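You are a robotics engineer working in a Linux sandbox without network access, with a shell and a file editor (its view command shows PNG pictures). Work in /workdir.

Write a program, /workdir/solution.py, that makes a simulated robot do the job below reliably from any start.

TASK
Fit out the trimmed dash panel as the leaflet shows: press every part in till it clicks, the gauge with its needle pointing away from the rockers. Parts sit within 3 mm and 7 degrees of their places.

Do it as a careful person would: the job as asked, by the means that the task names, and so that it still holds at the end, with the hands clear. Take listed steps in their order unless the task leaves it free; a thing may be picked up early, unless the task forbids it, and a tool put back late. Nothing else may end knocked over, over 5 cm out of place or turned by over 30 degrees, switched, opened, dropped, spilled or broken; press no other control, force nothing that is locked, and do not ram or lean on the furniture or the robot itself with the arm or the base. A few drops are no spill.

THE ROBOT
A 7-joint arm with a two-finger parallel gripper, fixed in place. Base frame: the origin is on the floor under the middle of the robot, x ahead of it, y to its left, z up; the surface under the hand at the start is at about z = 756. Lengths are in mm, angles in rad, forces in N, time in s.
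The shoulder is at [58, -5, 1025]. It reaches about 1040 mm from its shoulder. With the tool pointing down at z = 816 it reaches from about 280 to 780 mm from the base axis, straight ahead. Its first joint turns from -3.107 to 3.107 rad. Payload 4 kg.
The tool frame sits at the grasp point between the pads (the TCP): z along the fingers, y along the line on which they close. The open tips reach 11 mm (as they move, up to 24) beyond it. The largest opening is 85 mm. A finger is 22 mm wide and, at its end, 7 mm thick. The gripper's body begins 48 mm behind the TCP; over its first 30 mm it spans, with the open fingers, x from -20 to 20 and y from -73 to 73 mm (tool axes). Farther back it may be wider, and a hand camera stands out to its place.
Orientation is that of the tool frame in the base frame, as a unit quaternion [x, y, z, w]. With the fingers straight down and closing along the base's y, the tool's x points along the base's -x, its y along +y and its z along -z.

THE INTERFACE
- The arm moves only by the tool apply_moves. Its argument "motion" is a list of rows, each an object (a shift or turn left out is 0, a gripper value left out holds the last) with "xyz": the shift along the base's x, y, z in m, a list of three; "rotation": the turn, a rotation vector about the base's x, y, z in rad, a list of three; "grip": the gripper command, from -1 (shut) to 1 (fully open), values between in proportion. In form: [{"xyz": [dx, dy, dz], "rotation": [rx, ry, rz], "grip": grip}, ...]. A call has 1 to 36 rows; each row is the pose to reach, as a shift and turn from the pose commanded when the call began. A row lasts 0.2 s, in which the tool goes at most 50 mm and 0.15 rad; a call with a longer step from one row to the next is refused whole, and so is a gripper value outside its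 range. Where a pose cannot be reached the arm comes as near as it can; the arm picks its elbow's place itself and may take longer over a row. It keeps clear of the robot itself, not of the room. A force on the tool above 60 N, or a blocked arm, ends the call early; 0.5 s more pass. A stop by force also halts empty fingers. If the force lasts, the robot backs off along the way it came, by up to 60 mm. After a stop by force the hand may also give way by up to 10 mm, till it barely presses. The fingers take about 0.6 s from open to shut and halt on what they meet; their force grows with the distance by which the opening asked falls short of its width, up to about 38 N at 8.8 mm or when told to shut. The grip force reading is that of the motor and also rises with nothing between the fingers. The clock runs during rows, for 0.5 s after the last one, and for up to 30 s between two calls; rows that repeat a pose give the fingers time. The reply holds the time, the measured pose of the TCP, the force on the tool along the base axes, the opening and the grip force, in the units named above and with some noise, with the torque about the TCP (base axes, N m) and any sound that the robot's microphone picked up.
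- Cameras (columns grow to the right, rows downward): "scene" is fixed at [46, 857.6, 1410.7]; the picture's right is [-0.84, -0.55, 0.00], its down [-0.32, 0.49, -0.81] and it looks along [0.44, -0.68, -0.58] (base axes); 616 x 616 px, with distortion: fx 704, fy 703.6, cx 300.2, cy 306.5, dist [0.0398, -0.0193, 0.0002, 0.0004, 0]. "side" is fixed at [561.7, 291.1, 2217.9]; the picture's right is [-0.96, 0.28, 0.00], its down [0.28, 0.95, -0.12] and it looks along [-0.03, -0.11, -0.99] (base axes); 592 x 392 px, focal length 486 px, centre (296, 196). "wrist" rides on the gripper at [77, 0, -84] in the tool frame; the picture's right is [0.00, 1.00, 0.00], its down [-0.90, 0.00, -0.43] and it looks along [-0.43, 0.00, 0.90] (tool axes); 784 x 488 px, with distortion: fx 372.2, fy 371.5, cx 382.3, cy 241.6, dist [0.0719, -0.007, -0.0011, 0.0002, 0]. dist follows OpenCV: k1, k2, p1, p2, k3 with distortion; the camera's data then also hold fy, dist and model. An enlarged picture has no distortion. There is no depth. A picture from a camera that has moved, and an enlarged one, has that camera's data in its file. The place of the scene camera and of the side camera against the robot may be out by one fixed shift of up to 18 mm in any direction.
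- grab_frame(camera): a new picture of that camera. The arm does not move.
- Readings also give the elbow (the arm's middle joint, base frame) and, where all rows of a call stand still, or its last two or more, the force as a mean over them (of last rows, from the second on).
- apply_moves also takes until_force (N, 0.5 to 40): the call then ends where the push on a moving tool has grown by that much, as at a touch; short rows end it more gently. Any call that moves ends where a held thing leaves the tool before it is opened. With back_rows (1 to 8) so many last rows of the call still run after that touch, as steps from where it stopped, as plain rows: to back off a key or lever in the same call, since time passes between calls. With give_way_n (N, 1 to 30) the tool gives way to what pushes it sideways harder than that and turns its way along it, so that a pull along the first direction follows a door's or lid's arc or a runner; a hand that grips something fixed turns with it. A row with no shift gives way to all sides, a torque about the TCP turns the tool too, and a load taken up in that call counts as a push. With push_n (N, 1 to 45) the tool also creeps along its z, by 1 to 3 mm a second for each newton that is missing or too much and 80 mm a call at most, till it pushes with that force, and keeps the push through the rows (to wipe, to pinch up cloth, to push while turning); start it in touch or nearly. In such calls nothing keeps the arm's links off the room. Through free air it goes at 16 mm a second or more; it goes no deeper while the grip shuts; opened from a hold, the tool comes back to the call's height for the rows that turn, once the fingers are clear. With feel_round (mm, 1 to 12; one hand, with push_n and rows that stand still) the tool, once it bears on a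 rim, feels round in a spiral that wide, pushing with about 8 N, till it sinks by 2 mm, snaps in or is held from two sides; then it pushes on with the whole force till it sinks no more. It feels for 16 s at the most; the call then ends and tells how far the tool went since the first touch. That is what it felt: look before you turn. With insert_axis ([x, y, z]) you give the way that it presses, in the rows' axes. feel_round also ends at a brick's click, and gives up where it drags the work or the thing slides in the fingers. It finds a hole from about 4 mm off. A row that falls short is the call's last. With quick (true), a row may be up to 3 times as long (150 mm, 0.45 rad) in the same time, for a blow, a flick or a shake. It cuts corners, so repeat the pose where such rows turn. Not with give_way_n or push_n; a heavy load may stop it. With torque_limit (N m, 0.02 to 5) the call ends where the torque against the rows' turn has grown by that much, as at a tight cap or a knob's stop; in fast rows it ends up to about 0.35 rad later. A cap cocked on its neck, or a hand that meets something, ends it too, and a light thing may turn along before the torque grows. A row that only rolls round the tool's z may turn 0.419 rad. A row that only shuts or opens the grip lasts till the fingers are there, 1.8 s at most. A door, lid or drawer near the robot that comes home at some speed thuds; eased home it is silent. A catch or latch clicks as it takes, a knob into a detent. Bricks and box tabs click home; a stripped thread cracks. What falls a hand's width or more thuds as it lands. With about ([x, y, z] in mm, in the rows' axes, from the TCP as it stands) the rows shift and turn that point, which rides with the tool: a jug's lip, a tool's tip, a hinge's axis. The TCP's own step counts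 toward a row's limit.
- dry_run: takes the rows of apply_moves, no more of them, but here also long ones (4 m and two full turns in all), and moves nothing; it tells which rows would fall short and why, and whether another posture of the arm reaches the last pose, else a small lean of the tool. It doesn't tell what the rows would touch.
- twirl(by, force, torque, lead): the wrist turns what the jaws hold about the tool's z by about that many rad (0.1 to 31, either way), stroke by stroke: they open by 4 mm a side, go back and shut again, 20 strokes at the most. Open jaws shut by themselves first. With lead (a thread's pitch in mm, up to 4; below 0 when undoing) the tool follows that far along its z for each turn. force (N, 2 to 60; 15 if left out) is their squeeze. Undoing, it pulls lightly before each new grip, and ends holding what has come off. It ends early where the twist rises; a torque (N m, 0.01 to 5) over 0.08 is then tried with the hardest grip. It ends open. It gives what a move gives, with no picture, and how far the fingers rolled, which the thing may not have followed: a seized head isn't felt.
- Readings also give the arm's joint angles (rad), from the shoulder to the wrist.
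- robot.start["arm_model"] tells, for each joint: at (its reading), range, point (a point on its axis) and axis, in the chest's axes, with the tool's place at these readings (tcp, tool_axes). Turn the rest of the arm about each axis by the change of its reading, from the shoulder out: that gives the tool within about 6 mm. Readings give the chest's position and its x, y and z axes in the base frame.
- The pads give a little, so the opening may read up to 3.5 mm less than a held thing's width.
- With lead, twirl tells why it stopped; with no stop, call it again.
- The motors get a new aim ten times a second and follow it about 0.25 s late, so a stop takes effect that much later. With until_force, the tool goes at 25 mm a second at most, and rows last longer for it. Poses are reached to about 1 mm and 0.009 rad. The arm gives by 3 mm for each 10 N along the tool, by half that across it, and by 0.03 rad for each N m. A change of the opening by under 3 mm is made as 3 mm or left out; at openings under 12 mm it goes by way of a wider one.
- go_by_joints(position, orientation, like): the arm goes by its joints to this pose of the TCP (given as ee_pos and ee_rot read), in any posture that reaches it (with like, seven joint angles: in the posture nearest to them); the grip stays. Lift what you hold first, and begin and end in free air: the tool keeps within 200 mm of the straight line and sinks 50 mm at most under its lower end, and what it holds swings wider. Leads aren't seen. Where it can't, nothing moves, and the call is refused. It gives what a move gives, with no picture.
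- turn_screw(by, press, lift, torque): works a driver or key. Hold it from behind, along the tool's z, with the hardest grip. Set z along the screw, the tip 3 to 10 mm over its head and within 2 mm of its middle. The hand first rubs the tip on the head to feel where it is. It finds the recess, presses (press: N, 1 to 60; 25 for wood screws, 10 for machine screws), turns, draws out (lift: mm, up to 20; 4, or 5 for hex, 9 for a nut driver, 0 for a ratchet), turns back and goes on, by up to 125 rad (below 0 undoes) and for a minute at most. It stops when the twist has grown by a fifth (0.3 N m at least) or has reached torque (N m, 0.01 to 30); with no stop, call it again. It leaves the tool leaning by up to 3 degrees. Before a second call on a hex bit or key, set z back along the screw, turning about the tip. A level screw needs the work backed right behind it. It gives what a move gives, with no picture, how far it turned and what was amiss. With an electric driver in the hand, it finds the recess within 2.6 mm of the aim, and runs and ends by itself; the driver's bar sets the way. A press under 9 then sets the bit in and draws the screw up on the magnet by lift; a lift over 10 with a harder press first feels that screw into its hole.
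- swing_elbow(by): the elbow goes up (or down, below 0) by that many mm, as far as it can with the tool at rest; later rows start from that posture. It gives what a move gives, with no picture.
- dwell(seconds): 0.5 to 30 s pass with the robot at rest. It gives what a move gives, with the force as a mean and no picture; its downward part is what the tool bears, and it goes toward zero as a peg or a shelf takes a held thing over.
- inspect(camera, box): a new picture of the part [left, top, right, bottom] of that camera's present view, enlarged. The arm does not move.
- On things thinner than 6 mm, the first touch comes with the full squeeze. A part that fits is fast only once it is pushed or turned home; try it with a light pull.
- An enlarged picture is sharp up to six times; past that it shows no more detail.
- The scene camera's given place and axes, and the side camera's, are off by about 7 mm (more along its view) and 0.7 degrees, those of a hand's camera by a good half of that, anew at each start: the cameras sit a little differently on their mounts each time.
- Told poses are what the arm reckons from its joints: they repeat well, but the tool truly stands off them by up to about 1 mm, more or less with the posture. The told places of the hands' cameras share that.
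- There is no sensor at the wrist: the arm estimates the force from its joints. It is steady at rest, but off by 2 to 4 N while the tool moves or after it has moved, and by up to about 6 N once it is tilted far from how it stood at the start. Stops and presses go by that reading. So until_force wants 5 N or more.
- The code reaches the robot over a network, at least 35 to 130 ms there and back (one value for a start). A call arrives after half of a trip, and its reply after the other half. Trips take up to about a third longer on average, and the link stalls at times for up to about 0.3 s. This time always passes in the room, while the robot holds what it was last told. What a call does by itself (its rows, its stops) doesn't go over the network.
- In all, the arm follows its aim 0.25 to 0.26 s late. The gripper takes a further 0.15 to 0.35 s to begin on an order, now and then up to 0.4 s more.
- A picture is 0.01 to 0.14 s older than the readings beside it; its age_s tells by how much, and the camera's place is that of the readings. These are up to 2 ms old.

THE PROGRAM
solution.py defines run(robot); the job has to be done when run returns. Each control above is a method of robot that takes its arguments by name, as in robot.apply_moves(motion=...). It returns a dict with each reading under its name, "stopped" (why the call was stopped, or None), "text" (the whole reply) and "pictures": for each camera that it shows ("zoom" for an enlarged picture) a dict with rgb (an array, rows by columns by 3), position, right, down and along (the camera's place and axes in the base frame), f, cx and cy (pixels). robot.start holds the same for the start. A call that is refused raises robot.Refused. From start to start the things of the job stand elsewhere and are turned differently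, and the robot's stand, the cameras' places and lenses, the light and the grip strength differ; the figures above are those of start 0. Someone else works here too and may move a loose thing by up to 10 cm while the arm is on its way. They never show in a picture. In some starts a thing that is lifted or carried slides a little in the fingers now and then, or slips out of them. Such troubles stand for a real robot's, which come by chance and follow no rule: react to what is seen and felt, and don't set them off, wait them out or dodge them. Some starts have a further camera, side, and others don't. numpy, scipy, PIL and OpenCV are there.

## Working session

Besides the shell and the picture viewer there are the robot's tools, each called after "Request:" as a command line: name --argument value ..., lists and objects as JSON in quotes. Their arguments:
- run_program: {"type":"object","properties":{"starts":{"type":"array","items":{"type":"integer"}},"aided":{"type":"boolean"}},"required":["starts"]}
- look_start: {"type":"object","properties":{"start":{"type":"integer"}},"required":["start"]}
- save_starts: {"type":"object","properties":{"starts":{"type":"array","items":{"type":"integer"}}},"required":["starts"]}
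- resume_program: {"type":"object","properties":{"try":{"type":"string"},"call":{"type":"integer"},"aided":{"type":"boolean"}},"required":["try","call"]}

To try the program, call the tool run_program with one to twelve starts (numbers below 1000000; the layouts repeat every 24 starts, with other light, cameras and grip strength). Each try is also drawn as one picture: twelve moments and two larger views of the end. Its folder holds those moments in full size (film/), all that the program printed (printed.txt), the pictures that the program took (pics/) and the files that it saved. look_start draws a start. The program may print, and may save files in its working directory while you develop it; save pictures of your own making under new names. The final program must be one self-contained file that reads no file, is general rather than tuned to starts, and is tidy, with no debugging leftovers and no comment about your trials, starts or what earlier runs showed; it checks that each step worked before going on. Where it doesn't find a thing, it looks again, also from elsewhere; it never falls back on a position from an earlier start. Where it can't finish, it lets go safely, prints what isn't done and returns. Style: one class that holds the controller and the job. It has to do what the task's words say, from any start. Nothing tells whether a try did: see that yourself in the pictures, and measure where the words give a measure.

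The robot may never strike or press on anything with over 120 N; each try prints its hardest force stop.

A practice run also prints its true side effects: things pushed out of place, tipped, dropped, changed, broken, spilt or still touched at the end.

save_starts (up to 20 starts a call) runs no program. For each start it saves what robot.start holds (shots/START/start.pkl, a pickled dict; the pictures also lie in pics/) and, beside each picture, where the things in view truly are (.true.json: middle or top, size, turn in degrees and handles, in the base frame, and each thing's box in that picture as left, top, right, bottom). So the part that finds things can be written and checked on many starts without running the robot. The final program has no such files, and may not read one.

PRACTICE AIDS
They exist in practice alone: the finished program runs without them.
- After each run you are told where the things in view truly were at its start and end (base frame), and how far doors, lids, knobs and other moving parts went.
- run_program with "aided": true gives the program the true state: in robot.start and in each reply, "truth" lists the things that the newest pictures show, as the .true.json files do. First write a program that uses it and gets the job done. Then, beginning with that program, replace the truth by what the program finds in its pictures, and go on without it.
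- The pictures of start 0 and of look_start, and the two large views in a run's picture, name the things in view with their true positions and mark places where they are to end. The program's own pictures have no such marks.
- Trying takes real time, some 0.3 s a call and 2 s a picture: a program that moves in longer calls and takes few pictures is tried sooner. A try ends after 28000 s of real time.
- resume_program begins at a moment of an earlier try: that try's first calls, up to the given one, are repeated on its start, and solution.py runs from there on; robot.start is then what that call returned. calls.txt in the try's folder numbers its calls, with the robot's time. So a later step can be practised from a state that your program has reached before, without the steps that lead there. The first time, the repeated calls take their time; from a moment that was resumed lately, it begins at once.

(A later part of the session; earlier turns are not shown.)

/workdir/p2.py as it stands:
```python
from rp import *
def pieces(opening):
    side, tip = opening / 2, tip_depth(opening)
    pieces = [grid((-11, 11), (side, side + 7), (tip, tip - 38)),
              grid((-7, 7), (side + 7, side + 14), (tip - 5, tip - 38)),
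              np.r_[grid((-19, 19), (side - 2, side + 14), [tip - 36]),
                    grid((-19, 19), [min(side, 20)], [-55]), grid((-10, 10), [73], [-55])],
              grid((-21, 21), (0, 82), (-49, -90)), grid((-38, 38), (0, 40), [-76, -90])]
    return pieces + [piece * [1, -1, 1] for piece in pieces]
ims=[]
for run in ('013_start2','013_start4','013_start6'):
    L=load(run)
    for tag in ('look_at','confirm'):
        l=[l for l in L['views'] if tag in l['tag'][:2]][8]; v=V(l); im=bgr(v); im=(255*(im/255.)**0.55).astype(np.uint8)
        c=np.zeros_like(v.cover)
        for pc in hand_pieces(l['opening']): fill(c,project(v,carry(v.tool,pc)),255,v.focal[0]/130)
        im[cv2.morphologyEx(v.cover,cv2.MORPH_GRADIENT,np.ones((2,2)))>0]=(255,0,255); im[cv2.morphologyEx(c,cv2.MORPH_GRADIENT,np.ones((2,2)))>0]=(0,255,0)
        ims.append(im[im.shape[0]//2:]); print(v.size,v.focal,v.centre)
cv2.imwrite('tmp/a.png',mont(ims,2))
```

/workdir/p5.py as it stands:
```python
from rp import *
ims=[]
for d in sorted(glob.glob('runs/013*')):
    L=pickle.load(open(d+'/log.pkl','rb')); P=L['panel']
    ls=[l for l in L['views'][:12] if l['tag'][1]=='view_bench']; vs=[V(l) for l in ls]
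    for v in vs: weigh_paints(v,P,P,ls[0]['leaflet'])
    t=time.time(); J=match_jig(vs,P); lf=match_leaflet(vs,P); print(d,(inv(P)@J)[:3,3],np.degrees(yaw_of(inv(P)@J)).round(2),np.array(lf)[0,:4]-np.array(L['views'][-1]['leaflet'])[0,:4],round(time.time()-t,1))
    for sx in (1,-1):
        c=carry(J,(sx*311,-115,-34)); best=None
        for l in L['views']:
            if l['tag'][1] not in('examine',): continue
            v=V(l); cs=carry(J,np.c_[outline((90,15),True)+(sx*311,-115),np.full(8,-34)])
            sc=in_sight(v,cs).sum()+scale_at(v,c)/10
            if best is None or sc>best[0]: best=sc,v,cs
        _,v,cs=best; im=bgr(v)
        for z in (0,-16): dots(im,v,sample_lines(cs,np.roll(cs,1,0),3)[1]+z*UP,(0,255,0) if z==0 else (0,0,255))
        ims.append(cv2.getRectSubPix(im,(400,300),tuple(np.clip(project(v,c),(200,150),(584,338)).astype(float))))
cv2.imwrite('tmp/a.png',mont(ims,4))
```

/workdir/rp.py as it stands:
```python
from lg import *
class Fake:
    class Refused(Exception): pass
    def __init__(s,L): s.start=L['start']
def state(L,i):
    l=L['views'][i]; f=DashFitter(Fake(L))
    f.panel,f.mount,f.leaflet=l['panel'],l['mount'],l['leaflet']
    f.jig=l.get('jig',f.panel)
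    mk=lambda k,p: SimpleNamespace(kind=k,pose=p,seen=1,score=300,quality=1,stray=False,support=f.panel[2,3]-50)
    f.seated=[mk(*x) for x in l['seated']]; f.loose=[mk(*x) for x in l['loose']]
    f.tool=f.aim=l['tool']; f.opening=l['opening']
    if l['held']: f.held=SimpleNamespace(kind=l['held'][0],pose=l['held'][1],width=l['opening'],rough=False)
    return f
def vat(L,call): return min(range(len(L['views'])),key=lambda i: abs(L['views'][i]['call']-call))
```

```bash
cd /workdir && cat src/p2.py
```

```text
# ---------------------------------------------------------------- pictures

def make_view(picture, camera=None):
    """A picture with its camera's model; the pose is the one told unless another is given."""
    if camera is None:
        axes = np.column_stack([picture['right'], picture['down'], picture['along']])
        camera = pose(Rotation.from_matrix(axes).as_matrix(), picture['position'])
    return SimpleNamespace(
        camera=camera, rgb=picture['rgb'].astype(np.float32),
        size=np.array(picture['rgb'].shape[1::-1]), cover=np.zeros(picture['rgb'].shape[:2], np.uint8),
        focal=np.array([picture['f'], picture.get('fy', picture['f'])]),
        centre=np.array([picture['cx'], picture['cy']]), lens=picture.get('dist', np.zeros(5)))


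def distort(view, flat):
    k1, k2, p1, p2, k3 = view.lens
    x, y = flat[..., 0], flat[..., 1]
    square = np.minimum(x * x + y * y, 3.0)
    gain = 1 + square * (k1 + square * (k2 + square * k3))
    return np.stack([x * gain + 2 * p1 * x * y + p2 * (square + 2 * x * x),
                     y * gain + p1 * (square + 2 * y * y) + 2 * p2 * x * y], -1)


def project(view, points):
    """The pixels at which points are seen."""
    local = carry(inv(view.camera), points)
    flat = local[..., :2] / np.maximum(local[..., 2:], 1.0)
    return distort(view, flat) * view.focal + view.centre


def rays_of(view, pixels):
    flat = wanted = (np.asarray(pixels) - view.centre) / view.focal
    for _ in range(6):
        flat = flat + 0.9 * (wanted - distort(view, flat))
    return np.insert(flat, 2, 1, axis=-1) @ view.camera[:3, :3].T


def at_height(view, rays, height):
    """The points at which rays from the camera come down to this height."""
    return view.camera[:3, 3] + rays * (height - view.camera[2, 3]) / np.minimum(rays[..., 2:], -0.05)


def scale_at(view, point):
    """Pixels to a mm at a point."""
    return view.focal[0] / max(carry(inv(view.camera), point)[2], 1.0)


def sample(image, pixels, outside=0.0):
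    """An image's values at a two-dimensional array of pixels."""
    return cv2.remap(image, pixels.astype(np.float32), None, cv2.INTER_LINEAR,
                     borderMode=cv2.BORDER_CONSTANT, borderValue=[outside] * 4)


def in_sight(view, points):
    """Whether points lie within the picture and are not covered."""
    ahead = carry(inv(view.camera), points)[:, 2] > 5
    return ahead & (sample(view.cover, project(view, points)[None], outside=255)[0] == 0)


def between_pads(view, points):
    """Whether points on a held part lie clear of the pads, which it sinks into a little."""
    return abs(carry(inv(view.tool), points)[:, 1]) < view.opening / 2 - 1


def fill(image, pixels, value, margin=0):
    """Paint the convex hull of some pixels, widened by a margin."""
    hull = cv2.convexHull(np.round(np.clip(pixels.reshape(-1, 2), -4e3, 4e3) * 8).astype(np.int32))
    cv2.fillConvexPoly(image, hull, value, shift=3)
    if margin:
        cv2.polylines(image, [hull], True, value, 2 * int(np.ceil(margin)), shift=3)


def fill_solid(image, view, corners, value, margin):
    """Paint where a convex solid, a margin larger, lies in a view, unless it is behind the camera."""
    corners = corners.reshape(-1, 3)
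    if carry(inv(view.camera), corners)[:, 2].min() > 5:
        fill(image, project(view, corners), value, margin * scale_at(view, corners.mean(0)))


def cover_part(view, shape, frame):
    """Mark what a part hides."""
    for rings in np.split(carry(frame, shape.rings), [STEM + 1]):
        fill_solid(view.cover, view, rings, 255, 1)


def plan_points(frame, half_x, half_y, step):
    """A raster of points in a frame's level plane, with rows along its x."""
    y, x = np.mgrid[-(half_y // step):half_y // step + 1, -(half_x // step):half_x // step + 1] * step
    return carry(frame, np.dstack([x, y, 0 * x]))


def best_match(image, points, templates):
    """Score, point and key of the best match of any of the templates in a plan view."""
    matches = []
    for key, template in templates:
        scores = cv2.filter2D(image, -1, template.astype(np.float32), borderType=cv2.BORDER_REPLICATE)
        matches.append((scores.max(), points.reshape(-1, 3)[scores.argmax()], key))
    return max(matches, key=lambda match: match[0])


# ---------------------------------------------------------------- fitting edges

def part_edges(shape, eye):
    """The edges of a part that show from an eye in its frame: points, tangents and weights."""
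    sight = eye - shape.points
    facing = np.einsum('nsk,nk->ns', shape.normals, sight) > 0
    crease = np.einsum('nk,nk->n', shape.normals[:, 0], shape.normals[:, 1]) < 0.9
    border = shape.sides[:, 0] != shape.sides[:, 1]
    rim = facing[:, 0] != facing[:, 1]
    shown = np.flatnonzero(rim | facing.all(1) & (crease | border))
    rays = shape.points[shown, None] + unit(sight[shown, None]) * np.arange(1, 40, 1.5)[:, None]
    shown = shown[~inside(shape, rays).any(1)]
    weights = shape.lengths * np.where(rim | border, 1.0, 0.5)
    return shape.points[shown], shape.tangents[shown], weights[shown]


def hole_corners(step):
    kind, *place = step
    corners = outline(SHAPES[kind].halves[STEM] + HOLE_PLAY, SHAPES[kind].square) + place
    return np.insert(corners, 2, 0, axis=1)


def hole_edges(steps, eye):
    """The edges of the holes for these steps that show from an eye in the panel's frame."""
    edges = []
    for corners in map(hole_corners, steps):
        ends = np.roll(corners, -1, axis=0)
        line, points, lengths = sample_lines(corners, ends, 3.0)
        tangents = unit(ends - corners)[line]
        far = np.sum(np.cross(UP, tangents) * (eye - points), axis=1) > 0
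        edges += [(points, tangents, lengths * np.where(far, 0.3, 1)),
                  (points[far] - SHEET * UP, tangents[far], lengths[far])]
    return [np.concatenate(column) for column in zip(*edges)]


def edge_normals(view, frame, edges, freedoms, pivot, shows):
    """For the edges that show in a view: pixels, normals, weights and how each freedom moves them.

    A normal is as long as the tolerance of the fit, which is also the unit of the movement.
    """
    points, tangents, weights = edges(carry(inv(frame), view.camera[:3, 3]))
    points, tangents = carry(frame, points), tangents @ frame[:3, :3].T
    seen = shows(view, points)
    points, tangents, weights = points[seen], tangents[seen], weights[seen]
    if len(points) < 12:
        return None
    pixels, tolerance = project(view, points), max(0.8, 0.22 * scale_at(view, points.mean(0)))
    normals = unit(project(view, points + 0.1 * tangents) - pixels)[:, ::-1] * [-1, 1]
    moves = freedoms[:, None, :3] + np.cross(freedoms[:, None, 3:], points - carry(frame, pivot))
    slopes = 100 * ((project(view, points + moves / 100) - pixels) * normals).sum(2).T
    return SimpleNamespace(view=view, pixels=pixels, normals=normals * tolerance, weights=weights,
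                           slopes=slopes / tolerance)


def edge_ridges(edges, count):
    """How marked an edge is at count steps either way along the normals; only the ridges are kept."""
    normals = edges.normals[:, None]
    lines = edges.pixels[:, None] + EDGE_STEP * np.arange(-count - 2, count + 3)[:, None] * normals
    aside = normals[..., ::-1] * [-1, 1] * max(1 / norm(normals[0]), 1.5 * EDGE_STEP)
    rgb = sum(sample(edges.view.rgb, lines + k * aside, np.nan) for k in (-1, 0, 1)) / 3
    change = np.nan_to_num(norm(rgb[:, 4:] + rgb[:, 3:-1] - rgb[:, 1:-3] - rgb[:, :-4], axis=2))
    faint = 0.2 * np.nan_to_num(rgb[:, 2:-2].mean(2)) + 3
    return (change == maximum_filter1d(change, 5, axis=1)) * change ** 2 / (change ** 2 + faint ** 2)


def search_edges(offsets, ridges, weights, slopes, settled):
    """The change within the freedoms that lays the most edges on ridges: a narrowing random search."""
    random = np.random.default_rng(0)
    rows = np.arange(len(ridges))
    tries = random.normal(0, 1.2, (3000, slopes.shape[1])) - settled
    tries[0] = 0
    for width, spread in ((2.5, 0.25), (1.5, 0.08), (1.0, 0)):
        bell = np.exp(-0.5 * ((offsets[:, None] - offsets) / width) ** 2)
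        near = np.minimum(ridges @ bell, maximum_filter1d(ridges, 1 + 2 * int(1.5 * width / EDGE_STEP), axis=1))
        index = np.round((tries @ slopes.T - offsets[0]) / EDGE_STEP).astype(int)
        scores = near[rows, index.clip(0, len(offsets) - 1)] @ weights
        best = tries[np.argsort(0.006 * ((tries + settled) ** 2).sum(1) - scores)[:80]]
        tries = np.r_[best, np.repeat(best, 20, 0) + random.normal(0, spread, (1600, best.shape[1]))]
    return best[0]


def fit_edges(views, frame, edges, freedoms, pivot=(0, 0, 0), shows=in_sight):
    """Move a model till its edges lie on the pictures'; returns its pose and the share that does.

    edges(eye) gives the model's edges. Each freedom is a shift and a turn about the pivot, in base
    axes and as large as is likely.
    """
    start, freedoms = frame, np.array(freedoms, float)
    middle = carry(frame, pivot)
    settled, share = np.zeros(len(freedoms)), 0.0
    for stage in range(4):
        shown = list(filter(None, (edge_normals(view, frame, edges, freedoms, pivot, shows) for view in views)))
        if not shown:
            return start, 0.0
        weights = np.concatenate([some.weights for some in shown])
        weights, slopes = weights / weights.sum(), np.concatenate([some.slopes for some in shown])
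        count = int((5 + (3, 1, 0, 0)[stage] * norm(slopes, axis=1).max()) / EDGE_STEP)
        offsets = EDGE_STEP * np.arange(-count, count + 1)
        ridges = np.concatenate([edge_ridges(some, count) for some in shown])
        change = search_edges(offsets, ridges, weights, slopes, settled) if stage < 2 else 0 * settled
        for _ in range(8):
            pull = ridges * np.exp(-0.5 * (offsets - (slopes @ change)[:, None]) ** 2)
            found = pull @ offsets / (pull.sum(1) + 1e-9)
            trust = 25 * weights * np.minimum(pull.sum(1), 1)
            change = np.linalg.solve(slopes.T * trust @ slopes + np.eye(len(change)),
                                     slopes.T @ (trust * found) - settled)
        settled, share = settled + change, weights @ np.minimum(pull.sum(1), 1)
        move = settled @ freedoms
        frame = pose(turn(move[3:]), middle + move[:3]) @ shifted(start, -middle)
    return frame, share


def fit_part(views, shape, frame, freedoms, shows=in_sight):
    return fit_edges(views, frame, lambda eye: part_edges(shape, eye), freedoms, shape.waist, shows)


def fit_holes(view, panel, steps, freedoms):
    return fit_edges([view], panel, lambda eye: hole_edges(steps, eye), freedoms)


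def shift_along(axis, size):
    return np.r_[np.multiply(axis, size), 0, 0, 0]


def turn_about(axis, size):
    return np.r_[0, 0, 0, np.multiply(axis, size)]


def all_freedoms(shift, spin):
    return [shift_along(axis, shift) for axis in np.eye(3)] + [turn_about(axis, spin) for axis in np.eye(3)]


# ---------------------------------------------------------------- finding the panel

def panel_template(yaw, step):
    """A plan view of the panel: a pale face with dark holes and a dark surround."""
    points = plan_points(level((0, 0, 0), -yaw), 200, 200, step)
    x, y = abs(points[..., 0]), abs(points[..., 1])
    face, holes = (x < 160) & (y < 95), np.zeros(x.shape, bool)
    for kind, *place in STEPS:
        holes |= inside(SHAPES[kind], points - (*place, -5))
    surround = (x < 172) & (y < 107) & ~face
    return sum(weight * region / region.sum()
               for weight, region in ((1, face & ~holes), (-0.7, holes), (-0.3, surround)))


def match_panel(view, middle, reach, yaws, step):
    """Score and pose of the best match of the panel within reach of a point."""
    points = plan_points(level(middle), reach + 200, reach + 200, step)
    pixels = project(view, points)
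    image, seen = np.log(sample(view.rgb[..., 2], pixels) + 12), sample(view.cover, pixels, 255) == 0
    if not seen.any():
        return 0.0, level(middle)
    image[~seen] = image[seen].mean()
    score, point, yaw = best_match(image, points, ((yaw, panel_template(yaw, step)) for yaw in yaws))
    return score, level(point, yaw)


def solve_mount(sightings, panel, mount, height=None):
    """The panel's pose and the camera's pose on the hand that agree with all sightings of the panel."""
    holes = np.array([(x, y, 0) for _, x, y in STEPS])

    def poses(values):
        return (level(panel[:3, 3] + values[:3], yaw_of(panel) + values[3] / 100),
                mount @ pose(turn(values[7:] / 300), values[4:7]))

    def errors(values):
        true_panel, true_mount = poses(values)
        terms = [values[4:] / 5, [] if height is None else [10 * (true_panel[2, 3] - height)]]
        for view, seen_panel in sightings:
            seen = holes[in_sight(view, carry(seen_panel, holes))]
            measured = carry(inv(view.camera) @ seen_panel, seen)
            expected = carry(inv(view.tool @ true_mount) @ true_panel, seen)
            terms.append((expected * measured[:, 2:] / expected[:, 2:] - measured).ravel())
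        return np.concatenate(terms)

    return poses(least_squares(errors, np.zeros(10)).x)
```

```bash
cd /workdir && cat src/p3.py
```

```text
# ---------------------------------------------------------------- finding parts

def tones_of(rgb):
    """Brightness, redness and blueness, all as logarithms."""
    red, green, blue = np.moveaxis(np.log(rgb + 12), -1, 0)
    return np.stack([(red + green + blue) / 3, red - green, blue - green], -1)


def sketch(view, shape, frame, corner, step, size):
    """A small picture of a part that holds each cell's paint by its number, or -1."""
    cells = (project(view, carry(frame, shape.rings[:, ::1 if shape.square else 2])) - corner) / step
    bands = np.arange(len(shape.paints))
    from_above = carry(inv(frame), view.camera[:3, 3])[2] > shape.waist[2]
    image = np.full((3 * size, 3 * size), -1, np.int16)
    for band in bands if from_above else bands[::-1]:
        fill(image, 3 * cells[band:band + 2], list(PAINTS).index(shape.paints[band]))
    return image[::3, ::3]


def overlay(image, mask):
    """The sum of an image under a mask, for each place of the mask."""
    return cv2.filter2D(image, -1, mask.astype(np.float32), borderType=cv2.BORDER_CONSTANT)


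def likeness(tones, paint):
    """How well tones, taken against the table's, agree with a paint: 0 to 1."""
    brightness, redness, blueness = np.moveaxis(tones, -1, 0)
    result = np.zeros(brightness.shape, np.float32)
    for darkest, brightest, first, last, spread in PAINTS[paint]:
        red, blue = redness - first[0], blueness - first[1]
        run_red, run_blue = last[0] - first[0], last[1] - first[1]
        along = np.clip((red * run_red + blue * run_blue) / (run_red ** 2 + run_blue ** 2), 0, 1)
        tint = ((red - along * run_red) ** 2 + (blue - along * run_blue) ** 2) / spread ** 2
        light = (brightness - np.clip(brightness, darkest, brightest)) ** 2 / 0.1 ** 2
        result = np.maximum(result, np.exp(-0.5 * (tint + light)))
    return result


def map_backdrop(view, panel, jig, leaflet, seated):
    """What the bare bench would show: a number for each pixel, and for each number a height and paints."""
    pixels = np.dstack(np.meshgrid(*(np.arange(0.5, side, 2) for side in view.size)))
    rays, face = rays_of(view, pixels).astype(np.float32), panel[2, 3]
    table = face - TABLE_DEPTH

    def within(obstacle):
        return block_distances(at_height(view, rays, obstacle[2]), [obstacle])[0][..., 0] < 0

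    def meets(obstacle):
        return ray_hits(view.camera[:3, 3], rays, obstacle, table, 2.5)

    layers = [(True, table, ('table', 'black', 'grey')), (within(block(jig, *TABLE)), table, ('table',))]
    layers += [(meets(obstacle), table, tuple(PAINTS)) for obstacle in leaflet]
    layers += [(meets(block(jig, *row[:5])), face + row[4], row[5]) for row in FIXTURES]
    layers += [(within(block(panel, 0, 0, 140, 75, 0, 17)), face, ('grey',))]
    numbers, surfaces = np.zeros(rays.shape[:2], np.uint8), []
    for region, *surface in layers:
        numbers[region] = len(surfaces)
        surfaces.append(surface)
    numbers = cv2.resize(numbers, view.size.tolist(), interpolation=cv2.INTER_NEAREST)
    solids = [(carry(panel, hole_corners(step)), ('table', 'jig', 'black', 'grey')) for step in STEPS]
    for part in seated:
        shape = SHAPES[part.kind]
        solids.append((carry(part.pose, shape.rings[STEM:]), (*shape.paints, *SEATED_PAINTS.get(part.kind, ()))))
    for corners, paints in solids:
        fill_solid(numbers, view, corners, len(surfaces), 1.5)
        surfaces.append((face, paints))
    return numbers, surfaces


def like_face(brightness, on_face, scale):
    """How well each brightness suits the panel's face, on which shade is soft: 0 to 1."""
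    if on_face.sum() < 5000:
        return 1.0
    usual, palest = np.percentile(brightness[on_face], (50, 90))
    levels = np.clip(100 * np.where(on_face, brightness, usual) + 100, 0, 255).astype(np.uint8)
    around = cv2.medianBlur(levels, 2 * min(int(30 * scale), 100) + 1) / 100 - 1
    darker = on_face * np.clip((around - brightness - 0.3) / 0.12, 0, 1)
    return ((1 - darker) * np.clip((palest + 0.11 - brightness) / 0.05, 0, 1)).astype(np.float32)


def weigh_paints(view, panel, jig, leaflet, seated=()):
    """Store in the view how far each pixel agrees with the bare bench, and speaks for each paint."""
    numbers, surfaces = map_backdrop(view, panel, jig, leaflet, seated)
    tones, free = tones_of(cv2.GaussianBlur(view.rgb, (0, 0), 0.7)), view.cover == 0
    on_table, on_face = (free & np.array([paints == (paint,) for _, paints in surfaces])[numbers]
                         for paint in ('table', 'grey'))
    if on_table.sum() > 0.3 * on_face.sum():
        tones -= np.median(tones[on_table], 0)
    elif on_face.any():
        tones -= np.median(tones[on_face], 0) - PANEL_TONE
    likes = {paint: likeness(tones, paint) for paint in PAINTS}
    usual = {**likes, 'grey': likes['grey'] * like_face(tones[..., 0], on_face, scale_at(view, panel[:3, 3]))}
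    view.bare = np.max([like * np.array([paint in paints for _, paints in surfaces])[numbers]
                        for paint, like in usual.items()], 0)
    view.evidence = {paint: free * (like - view.bare - 0.3 * (1 - np.maximum(like, view.bare)))
                     for paint, like in likes.items() if paint not in ('table', 'jig', 'chrome')}
    view.support = np.array([height for height, _ in surfaces], np.float32)[numbers]
    view.table_like, view.bench = likes['table'], bench_blocks(jig)


def match_patch(views, frame, reach, regions, yaws, step):
    """Score and pose of a patch that hides the table, near a frame. regions(x, y) gives it and its surround."""
    points = plan_points(frame, *reach, step)
    image = sum(sample((1 - 2 * view.table_like) * (view.cover == 0) * (view.support < frame[2, 3] + 40),
                       project(view, points)) for view in views)
    templates = []
    for yaw in np.radians(yaws):
        x, y, _ = np.moveaxis(plan_points(level((0, 0, 0), -yaw), *reach, step), -1, 0)
        patch, around = regions(x, y)
        templates.append((yaw, patch / patch.sum() - (around & ~patch) / (around & ~patch).sum()))
    score, point, yaw = best_match(np.pad(np.clip(image, -1, 1)[1:-1], ((1, 1), (0, 0))), points, templates)
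    return score, level(point, yaw_of(frame) + yaw)


def match_leaflet(views, panel):
    """The blocks of the leaflet, from where the table ends behind the panel, or None."""
    def regions(x, y):
        beyond = abs(x) - LEAFLET_WIDTH / 2
        return (beyond < 0) & (abs(y - 15) < 15), (beyond < 30) & (abs(y) < 30)

    behind = panel @ level((0, 250, -TABLE_DEPTH))
    score, foot = match_patch(views, behind, (620, 150), regions, np.arange(-21, 22, 1.5), 4)
    return leaflet_blocks(foot, LEAFLET_WIDTH / 2 + 10) if score > 1.0 else None


def match_jig(views, panel):
    """The frame of the jig, in which the panel may lie turned a little, from the strips beside it."""
    middle_x, middle_y, half_x, half_y, top, _ = STRIPS[0]

    def regions(x, y):
        beyond = np.maximum(abs(abs(x) - middle_x) - half_x, abs(y) - half_y)
        return beyond < 0, beyond < 8

    between = panel @ level((0, middle_y, (top - TABLE_DEPTH) / 2))
    _, frame = match_patch(views, between, (430, 45), regions, np.arange(-1.6, 1.7, 0.2), 1.2)
    return level(panel[:3, 3], yaw_of(frame))


def rest_poses(shape, tipped):
    """The poses in which a part can rest on the plane z = 0, with its waist over the origin."""
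    spins = np.radians(np.arange(0, 180, 15)) if shape.square else [0.0]
    turns = [turn(spin * UP) for spin in spins]
    if tipped:
        slope = np.arctan2(shape.halves[HEAD, 0] - shape.halves[STEM, 0], shape.stem_length - 1)
        turns += [axes @ turn([np.pi, 0, 0]) for axes in turns]
        turns += [turn(heading * UP) @ turn([0, np.pi / 2 - droop, 0]) @ turn(side * UP)
                  for heading in np.radians(np.arange(0, 360, 20))
                  for droop, side in ((slope, 0), (slope, np.pi / 2) if shape.square else (0, 0))]
    return [pose(axes, (*-(axes @ shape.waist)[:2], -(shape.corners @ axes[2]).min())) for axes in turns]


def supports_under(view, ray):
    """The heights, of the table and of the panel, at which a part seen along this ray may stand."""
    table, panel = view.bench[0], view.bench[-1]
    sight = at_height(view, ray, table[2] + np.arange(16, 70, 3)[:, None])
    open_sight = np.maximum(*block_distances(sight, view.bench)).min() > 0
    near_panel = block_distances(sight[-1], [panel])[0][0] < 25
    return [table[2]] * int(open_sight) + [panel[2]] * int(near_panel or not open_sight)


def cut_patch(view, point, radius, cell):
    """The evidence in a weighed view within a radius of a point, in cells of about this width."""
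    scale = scale_at(view, point)
    step = max(1.0, cell * scale)
    offsets = step * np.arange(-int(radius * scale / step), int(radius * scale / step) + 1)
    pixels = project(view, point) + np.dstack(np.meshgrid(offsets, offsets))
    return SimpleNamespace(view=view, step=step, pixels=pixels, cell_area=(step / scale) ** 2,
                           evidence={paint: sample(image, pixels) for paint, image in view.evidence.items()})


def paint_scores(patch, shape, frame):
    """For each cell, the area that speaks for a part that looks like this with its waist there.

    Also returns the sketch of the part.
    """
    waist, radius = carry(frame, shape.waist), norm(shape.corners - shape.waist, axis=1).max()
    reach = int((1.35 * radius + 3) * scale_at(patch.view, waist) / patch.step)
    corner = project(patch.view, waist) - reach * patch.step
    image = sketch(patch.view, shape, frame, corner, patch.step, 2 * reach + 1)
    told = [(number, paint) for number, paint in enumerate(PAINTS) if paint in patch.evidence and paint in shape.paints]
    return patch.cell_area * sum(overlay(patch.evidence[paint], image == number) for number, paint in told), image


def explain_blob(view, blob, kinds, astray):
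    """Parts that could make a blob of pixels, the likeliest first.

    Most kinds stand upright on the lowest surface there; those that are astray may rest anyhow, on any.
    """
    rows, columns = np.nonzero(blob)
    ray = rays_of(view, (columns.mean(), rows.mean()))
    supports = supports_under(view, ray)
    middle = at_height(view, ray, supports[0] + 18)
    patch = cut_patch(view, middle, max(np.ptp(rows), np.ptp(columns)) / 2 / scale_at(view, middle) + 30, 1.2)
    free = (sample(view.cover, patch.pixels, 255) == 0).astype(np.float32)
    near = cv2.dilate(sample(blob.astype(np.uint8), patch.pixels), np.ones((9, 9))) > 0
    shown = {paint for paint, image in patch.evidence.items() if np.sum(image[near] > 0.4) * patch.cell_area > 12}

    def match(shape, rest, support):
        frame = shifted(rest, (*at_height(view, ray, support + 18)[:2], support))
        scores, image = paint_scores(patch, shape, frame)
        best = np.unravel_index((near * scores).argmax(), scores.shape)
        told = (image >= 0) & (image != list(PAINTS).index('chrome'))
        seen, waist = overlay(free, told)[best], carry(frame, shape.waist)
        odds = 0.93 ** (int(rest[2, 2] < 0.9) + int(support > supports[0]))
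        return SimpleNamespace(
            kind=shape.kind, support=support, stray=odds < 1, score=scores[best] * odds,
            quality=scores[best] / patch.cell_area / max(seen, 1), seen=seen / max(told.sum(), 1),
            pose=shifted(frame, at_height(view, rays_of(view, patch.pixels[best]), waist[2]) - waist))

    guesses = []
    for kind in kinds:
        shape = SHAPES[kind]
        for rest in rest_poses(shape, kind in astray):
            if shape.paints[-2] in shown or rest[2, 2] < -0.9 and shown & set(shape.paints[:HEAD]):
                guesses += [match(shape, rest, support) for support in supports[:None if kind in astray else 1]]
    return sorted(guesses, key=lambda guess: -guess.score)


def find_parts(view, kinds, astray):
    """The parts of these kinds in a weighed view."""
    strange = np.max(list(view.evidence.values()), 0) > 0.5
    strange = cv2.morphologyEx(strange.astype(np.uint8), cv2.MORPH_OPEN, np.ones((3, 3)))
    parts = []
    for _ in range(40):
        count, labels = cv2.connectedComponents(cv2.dilate(strange, np.ones((7, 7))))
        sizes = np.bincount(labels[strange > 0], minlength=count)
        blob = (labels == sizes.argmax()) & (strange > 0)
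        if sizes.max() < max(20, 25 * (view.focal[0] / (view.camera[2, 3] - view.support.min())) ** 2):
            break
        guesses = explain_blob(view, blob, kinds, astray)
        part = guesses[0] if guesses else None
        if part and part.score > 25 and part.quality > (0.1 if part.kind in astray else 0.25):
            parts.append(part)
            fill_solid(strange, view, carry(part.pose, SHAPES[part.kind].corners), 0, 3)
            part.blob = blob & (strange == 0)
            if strange[blob].sum() < 0.9 * sizes.max():
                continue
        strange[blob] = 0
    return parts


def has_gone(view, part):
    """Whether a weighed view shows the bare bench where a part was."""
    shape = SHAPES[part.kind]
    head = carry(part.pose, shape.waist + shape.rings[HEAD] * [0.6, 0.6, 0])
    pixels = project(view, head)[None]
    return (in_sight(view, head).all() and sample(view.bare, pixels).mean() > 0.8
            and sample(view.support, pixels).max() < part.support + 20)


def upright_freedoms(shape, shift, spin):
    """The ways in which a part that stands on a level surface can be off."""
    shifts = [shift_along((1, 0, 0), shift), shift_along((0, 1, 0), shift), shift_along(UP, 0.3)]
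    return shifts + [turn_about(UP, spin)] * shape.square


def settle(view, shape, frame, support):
    """An upright part's pose slid along the line of sight till it stands on its support."""
    sight = carry(frame, shape.waist) - view.camera[:3, 3]
    return shifted(frame, sight * (support - frame[2, 3]) / sight[2])


def measure_upright(view, blob, kinds):
    """Of the upright parts that could make a blob, the one whose edges fit best, with its pose made exact."""
    guesses, fits = explain_blob(view, blob, kinds, ()), []
    for guess in guesses:
        shape = SHAPES[guess.kind]
        if guess.score >= 0.6 * guesses[0].score and sum(fit.kind == guess.kind for fit in fits) < 2:
            frame, guess.share = fit_part([view], shape, guess.pose, upright_freedoms(shape, 2, 0.12))
            guess.pose = with_needle(view, shape, settle(view, shape, frame, guess.support))
            guess.sight = unit(waist_of(guess) - view.camera[:3, 3])
            fits.append(guess)
    return max(fits, key=lambda fit: fit.share + 0.5 * fit.score / guesses[0].score, default=None)


def all_turns(shape):
    """Axes spread evenly over all the ways in which a part can be turned."""
    return [turn(heading * UP) @ turn([0, tilt, 0]) @ turn(spin * UP)
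            for tilt in np.linspace(0, np.pi, 9)
            for heading in np.linspace(0, 2 * np.pi, max(1, round(16 * np.sin(tilt))), endpoint=False)
            for spin in (np.radians(np.arange(0, 180, 30)) if shape.square else [0.0])]


def guess_poses(views, shape, place):
    """Scores and poses, the best first, that a part near a place could have by its paints in several views."""
    table, offsets = views[0].bench[0][2], np.arange(-54, 55, 3)
    points = grid(place[0] + offsets, place[1] + offsets, table + np.arange(6, 95, 3))
    patches = [cut_patch(view, place, 110, 1.6) for view in views]
    cells = [np.round((project(patch.view, points) - patch.pixels[0, 0]) / patch.step).astype(int)
             .clip(0, len(patch.pixels) - 1) @ [1, len(patch.pixels)] for patch in patches]
    strange = [np.max(list(patch.evidence.values()), 0).clip(0, 1) * patch.cell_area for patch in patches]
    nearness, guesses = 1 - 0.003 * norm((points - place)[:, :2], axis=1), []
    for axes in all_turns(shape):
        frame, total = pose(axes, place - axes @ shape.waist), 0
        for patch, cell, unexplained in zip(patches, cells, strange):
            scores, image = paint_scores(patch, shape, frame)
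            around = (cv2.dilate(image, np.ones((5, 5))) >= 0) & (image < 0)
            total = total + (scores - 0.5 * overlay(unexplained, around)).ravel()[cell]
        total = total * nearness * (points[:, 2] + ((shape.corners - shape.waist) @ axes[2]).min() > table - 5)
        guesses.append((total.max(), shifted(frame, points[total.argmax()] - place)))
    return sorted(guesses, key=lambda guess: -guess[0])


def past_panel(view, points):
    """Whether points are in sight in a weighed view, with the panel not in the way."""
    panel = view.bench[-1]
    crossings = at_height(view, points - view.camera[:3, 3], panel[2])
    hidden = (points[:, 2] < panel[2] - 5) & (block_distances(crossings, [panel])[0][:, 0] < 0)
    return in_sight(view, points) & ~hidden


def measure_stray(views, kind, place):
    """A part that may rest anyhow near a place, from several weighed views; its colour may prove another."""
    shape = SHAPES[kind]
    guesses = guess_poses(views, shape, place)
    found = carry(guesses[0][1], shape.waist)
    if norm(found - place) > 20:
        guesses = guess_poses(views, shape, found)
    fits, tilts, best = [], [], max(guesses[0][0], 1)
    for score, frame in guesses:
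        tilts.append(round(frame[2, 2], 1))
        if not fits or score > 0.5 * best and tilts.count(tilts[-1]) <= 4:
            frame, share = fit_part(views, shape, frame, all_freedoms(2, 0.14), past_panel)
            fits.append((share + 0.3 * score / best, frame))
    frame, share = fit_part(views, shape, max(fits, key=lambda fit: fit[0])[1], all_freedoms(1, 0.07), past_panel)
    patches = [cut_patch(view, carry(frame, shape.waist), 45, 1.2) for view in views]
    scores = {other: np.mean([np.take(paint_scores(patch, SHAPES[other], frame)[0], patch.pixels.size // 4)
                              for patch in patches])
              for other in SHAPES if other.split()[-1] == kind.split()[-1]}
    kind = max(scores, key=lambda other: scores[other] + 5 * (other == kind))
    return SimpleNamespace(kind=kind, pose=with_needle(views[-1], shape, frame), share=share, stray=True,
                           support=carry(frame, shape.corners)[:, 2].min(), score=scores[kind], seen=1, quality=1)


def with_needle(view, shape, frame):
    """A gauge's pose turned so that its y runs along the needle, where that shows."""
    if shape.kind != 'gauge' or carry(inv(frame), view.camera[:3, 3])[2] < shape.height + 10:
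        return frame
    angles, radii = np.meshgrid(np.radians(np.arange(360)), np.arange(5, 15.0))
    dial = np.dstack([-radii * np.sin(angles), radii * np.cos(angles), 0 * radii + shape.height + 0.3])
    red, _, blue = np.moveaxis(sample(view.rgb, project(view, carry(frame, dial))), -1, 0)
    orange = (red - blue).mean(0)
    pull = np.maximum(orange - (orange.max() + np.median(orange)) / 2, 0) @ np.exp(1j * angles[0])
    return frame @ level((0, 0, 0), np.angle(pull))
```

```bash
cd /workdir && cat src/p5.py
```

```text
class DashFitter:
    """Holds the robot, what is known of the bench, and the job. A move that fails raises RuntimeError."""

    def __init__(self, robot):
        self.robot = robot
        self.clicked = False
        self.note(robot.start)
        self.aim = self.tool
        joints = np.array(robot.start['arm_model']['point'])
        self.shoulder = np.add(robot.start['chest position'], [*joints[0, :2], joints[1, 2]])
        self.mount = pose(turn([0, -CAMERA_PITCH, 0]) @ turn(np.pi / 2 * UP), CAMERA_PLACE)
        self.told_mount = self.mount
        self.panel = None
        self.jig = None
        self.leaflet = None
        self.loose = []
        self.seated = []
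        self.held = None
        self.last_seen = None
        self.astray = []
        self.failed = []
        self.random = np.random.default_rng(0)

    # ------------------------------------------------------------ moving

    def note(self, reply):
        self.reply = reply
        self.tool = pose(Rotation.from_quat(reply['ee_rot']).as_matrix(), reply['ee_pos'])
        self.opening = reply['gripper_width']
        for sound in re.findall('snap|pop', reply.get('heard', '')):
            self.clicked = sound == 'snap'

    def follow(self, path, opening=None, **options):
        """Pass through these poses, one to a row; tells whether nothing stopped the tool."""
        grip = {} if opening is None else {'grip': float(np.clip(2 * opening / FULL_OPENING - 1, -1, 1))}
        for rows in np.array_split(path, -(-len(path) // 36)):
            shifts, turns = (rows[:, :3, 3] - self.aim[:3, 3]) / 1000, turn_between(self.aim, rows)
            self.note(self.robot.apply_moves(
                motion=[{'xyz': shift.tolist(), 'rotation': rotation.tolist(), **grip}
                        for shift, rotation in zip(shifts, turns)], **options))
            self.aim = self.tool if self.reply['stopped'] else rows[-1]
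            if self.reply['stopped']:
                return False
        return True

    def line(self, goal, step=30.0):
        """A straight path from the pose aimed at to a goal."""
        shift, rotation = goal[:3, 3] - self.aim[:3, 3], turn_between(self.aim, goal)
        count = int(max(norm(shift) / step, norm(rotation) / 0.12)) + 1
        shares = np.arange(1, count + 1)[:, None] / count
        return pose(turn(shares * rotation) @ self.aim[:3, :3], self.aim[:3, 3] + shares * shift)

    def set_opening(self, opening):
        self.follow(self.aim[None], opening)

    def obstacles(self, without=None):
        """Blocks for the bench, the leaflet and all the parts known, but for one."""
        parts = [part_block(part) for part in self.loose + self.seated if part is not without]
        return bench_blocks(self.jig) + self.leaflet + parts

    def body(self, opening=None):
        """Points on the hand and on what it holds, in the tool's frame."""
        points = hand_points(self.opening if opening is None else opening)
        if self.held is None:
            return points
        return np.r_[points, carry(self.held.pose, SHAPES[self.held.kind].rings[1:HEAD + 1, ::4].reshape(-1, 3))]

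    def bearing(self, positions):
        return np.arctan2(positions[..., 1] - self.shoulder[1], positions[..., 0] - self.shoulder[0])

    def bowed_path(self, goal, bow):
        """A path to a goal that bows aside; the wrist turns the way round that avoids its stop."""
        ends = np.array([self.aim, goal])
        headings, leans = tool_angles(ends)
        rolls = wrap(headings - self.bearing(ends[:, :3, 3]))
        shares = np.linspace(0, 1, 120)
        positions = (ends[0, :3, 3] + np.outer(shares, ends[1, :3, 3] - ends[0, :3, 3])
                     + np.outer(4 * shares * (1 - shares), bow))
        axes = tool_axes(self.bearing(positions) + np.interp(shares, (0, 1), rolls),
                         np.interp(shares, (0, 1), leans))
        cants = turn_between(np.eye(4), np.swapaxes(axes[[0, -1]], 1, 2) @ ends[:, :3, :3])
        axes = axes @ turn(np.linspace(*cants, len(shares)))
        turns = Rotation.from_matrix(axes[1:] @ np.swapaxes(axes[:-1], 1, 2)).magnitude()
        rows = np.cumsum(np.maximum(norm(np.diff(positions, axis=0), axis=1) / 36, turns / 0.105))
        count = int(rows[-1]) + 1
        chosen = np.searchsorted(rows, np.arange(1, count) * rows[-1] / count) + 1
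        return np.r_[pose(axes[chosen], positions[chosen]), goal[None]]

    def route(self, goal, opening):
        """The straightest path to a goal that stays in reach and clear of everything, or None."""
        blocks, body = self.obstacles(), self.body(max(self.opening, opening or 0))
        needed = min(14, clearance(np.array([self.aim, goal]), body, blocks).min() - 1.5)
        outward = unit((self.aim[:3, 3] + goal[:3, 3] - 2 * self.shoulder) * [1, 1, 0])
        bows = grid((0, -40, 40, -100, 100, -180, 180), (0, 25, 60, 130, 220))
        for out, rise in sorted(bows, key=norm):
            path = self.bowed_path(goal, out * outward + rise * UP)
            if (arm_joints(path, self.shoulder, slack=0.12)[1].all()
                    and clearance(path, body, blocks).min() >= needed):
                return path
        return None

    def travel(self, goal, opening=None):
        """Go to a goal through free air, if need be by way of the resting pose."""
        for _ in range(3):
            if abs(self.reply['joint angles'][2]) > 0.9:
                self.note(self.robot.swing_elbow(by=300))
            path = self.route(goal, opening)
            if path is None:
                path = self.route(self.resting_pose(), opening)
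            if path is None or not self.follow(np.r_[path, path[-1:]], opening):
                raise RuntimeError(self.reply['stopped'] or 'no clear way')
            if norm(self.tool[:3, 3] - self.aim[:3, 3]) > 4 or norm(turn_between(self.tool, self.aim)) > 0.04:
                self.aim = self.tool
            if np.allclose(self.aim, goal):
                return
        raise RuntimeError('the arm did not get there')

    def resting_pose(self):
        """High up between the robot and the panel."""
        heading = self.bearing(self.panel[:3, 3])
        position = self.shoulder + 450 * np.array([np.cos(heading), np.sin(heading), 0])
        return pose(tool_axes(heading, 0.1), [*position[:2], self.panel[2, 3] + 250])

    def unwind(self):
        """Bring the arm into its elbow-up posture at the resting pose."""
        goal = self.resting_pose()
        try:
            self.note(self.robot.go_by_joints(
                position=goal[:3, 3].tolist(),
                orientation=Rotation.from_matrix(goal[:3, :3]).as_quat().tolist(),
                like=arm_joints(goal[None], self.shoulder)[0][0].tolist()))
            self.aim = self.tool if self.reply['stopped'] else goal
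        except self.robot.Refused:
            roll = -self.reply['joint angles'][6]
            self.follow(self.line(pose(self.aim[:3, :3], goal[:3, 3])))
            for _ in range(2):
                self.follow(self.line(pose(turn(roll / 2 * UP) @ self.aim[:3, :3], goal[:3, 3])))
            self.follow(self.line(goal))

    def choose(self, tools, costs, body, blocks, least, wanted):
        """Index of the cheapest tool pose that is in reach and clear; a tight one costs more."""
        costs = np.where(arm_joints(tools, self.shoulder)[1], costs, np.inf)
        best, lowest = None, np.inf
        for batch in np.array_split(np.argsort(costs), len(costs) // 24 + 1):
            if costs[batch[0]] >= lowest:
                break
            gaps = clearance(tools[batch], body, blocks)
            totals = np.where(gaps < least, np.inf, costs[batch] + np.maximum(1 - gaps / wanted, 0))
            if totals.min() < lowest:
                best, lowest = batch[totals.argmin()], totals.min()
        return best, lowest

    # ------------------------------------------------------------ looking

    def snapshot(self, box=None):
        """A view from the wrist camera, or of a box in it enlarged, with the fingers marked."""
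        if box is None:
            picture = self.robot.grab_frame(camera='wrist')['pictures']['wrist']
        else:
            picture = self.robot.inspect(camera='wrist', box=box)['pictures']['zoom']
        view = make_view(picture)
        view.tool = pose(view.camera[:3, :3] @ self.told_mount[:3, :3].T, self.tool[:3, 3])
        view.camera, view.opening = view.tool @ self.mount, self.opening
        for piece in hand_pieces(self.opening):
            fill_solid(view.cover, view, carry(view.tool, piece), 255, 0.7)
        return view

    def zoom_on(self, points, margin):
        """An enlarged view of these points and a margin around them."""
        whole = make_view(self.robot.start['pictures']['wrist'], self.tool @ self.mount)
        pixels = project(whole, points)
        low, high = pixels.min(0), pixels.max(0)
        share = np.clip(max((high - low + 2 * margin * scale_at(whole, points[0])) / whole.size), 0.2, 1)
        corner = np.clip((low + high - share * whole.size) / 2, 0, (1 - share) * whole.size)
        return self.snapshot(np.r_[corner, corner + share * whole.size].astype(int).tolist())

    def look_at(self, point, distance, heading, lean=0.3):
        """A view of a point from about this distance, heading and lean, as far as there is room."""
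        sight = self.mount[:3, :3] @ unit(np.array([0, -0.14, 1]))
        turns, leans, scales = grid(np.radians(np.arange(-180, 180, 10)), np.arange(0, 0.95, 0.1), (1, 0.8, 1.2)).T
        axes = tool_axes(heading + turns, leans)
        offsets = self.mount[:3, 3] + np.outer(scales * distance, sight)
        tools = pose(axes, point - np.einsum('nij,nj->ni', axes, offsets))
        costs = 0.5 * abs(turns) + abs(leans - lean) + 2 * abs(scales - 1)
        best, _ = self.choose(tools, costs, self.body(FULL_OPENING), self.obstacles(), 20, 30)
        if best is None:
            raise RuntimeError('no room to look')
        self.travel(tools[best], None if self.held else FULL_OPENING)
        return self.snapshot()

    # ------------------------------------------------------------ the panel

    def sight_panel(self):
        """Find the panel roughly, in the pictures of all cameras."""
        middle = [self.shoulder[0] + 340, self.shoulder[1], USUAL_PANEL_HEIGHT]
        for attempt in range(4):
            for camera in self.robot.start['pictures']:
                picture = (self.robot.grab_frame(camera=camera) if attempt else self.robot.start)['pictures'][camera]
                score, panel = match_panel(make_view(picture), middle, 500, np.radians(np.arange(0, 360, 4)), 5)
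                if score > 0.7:
                    self.panel = self.jig = panel
                    self.leaflet = leaflet_blocks(panel @ level((0, 115, -TABLE_DEPTH)), 330)
                    return
            aside = level(self.shoulder, (0.5, -1.0, 0.5, 0)[attempt]) @ level(-self.shoulder)
            self.follow(self.line(aside @ shifted(self.aim, 20 * UP)))
        raise RuntimeError('the panel was not found')

    def calibrate(self):
        """Measure the panel's pose, and how the camera sits on the hand, from several sides."""
        sightings, outward = [], self.bearing(self.panel[:3, 3])
        for side, lean in ((0, 0.45), (-1.7, 0.1), (0, 0), (1.7, 0.1), (0.9, 0.3), (-0.9, 0.3)):
            view = self.look_at(self.panel[:3, 3], 220, outward + side, lean)
            yaws = yaw_of(self.panel) + np.radians(np.arange(-6, 7, 1.5))
            _, panel = match_panel(view, self.panel[:3, 3], 60, yaws, 2.5)
            panel, share = fit_holes(view, panel, STEPS, all_freedoms(3, 0.015))
            if share > 0.5:
                sightings.append((view, panel))
                self.panel = self.jig = level(panel[:3, 3], yaw_of(panel))
            if len(sightings) == 4:
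                break
        if len(sightings) < 3:
            raise RuntimeError('the panel could not be measured')
        self.panel, self.mount = solve_mount(sightings, self.panel, self.mount)
        self.panel, self.mount = solve_mount(sightings, self.panel, self.mount, self.feel_panel())
        self.jig = self.panel

    def feel_panel(self):
        """The height of the panel's face by a light touch between two holes, or None."""
        face = pose(tool_axes(self.bearing(self.panel[:3, 3]) + 0.5, 0),
                    carry(self.panel, (-48, 30, tip_depth(0))))
        self.travel(shifted(face, 35 * UP), 0)
        self.follow(self.line(shifted(face, 9 * UP)))
        touched = not self.follow(self.line(shifted(face, -9 * UP), 2), until_force=6)
        height = self.tool[2, 3] - tip_depth(0)
        self.follow(self.line(shifted(face, 35 * UP)))
        return height if touched else None
```

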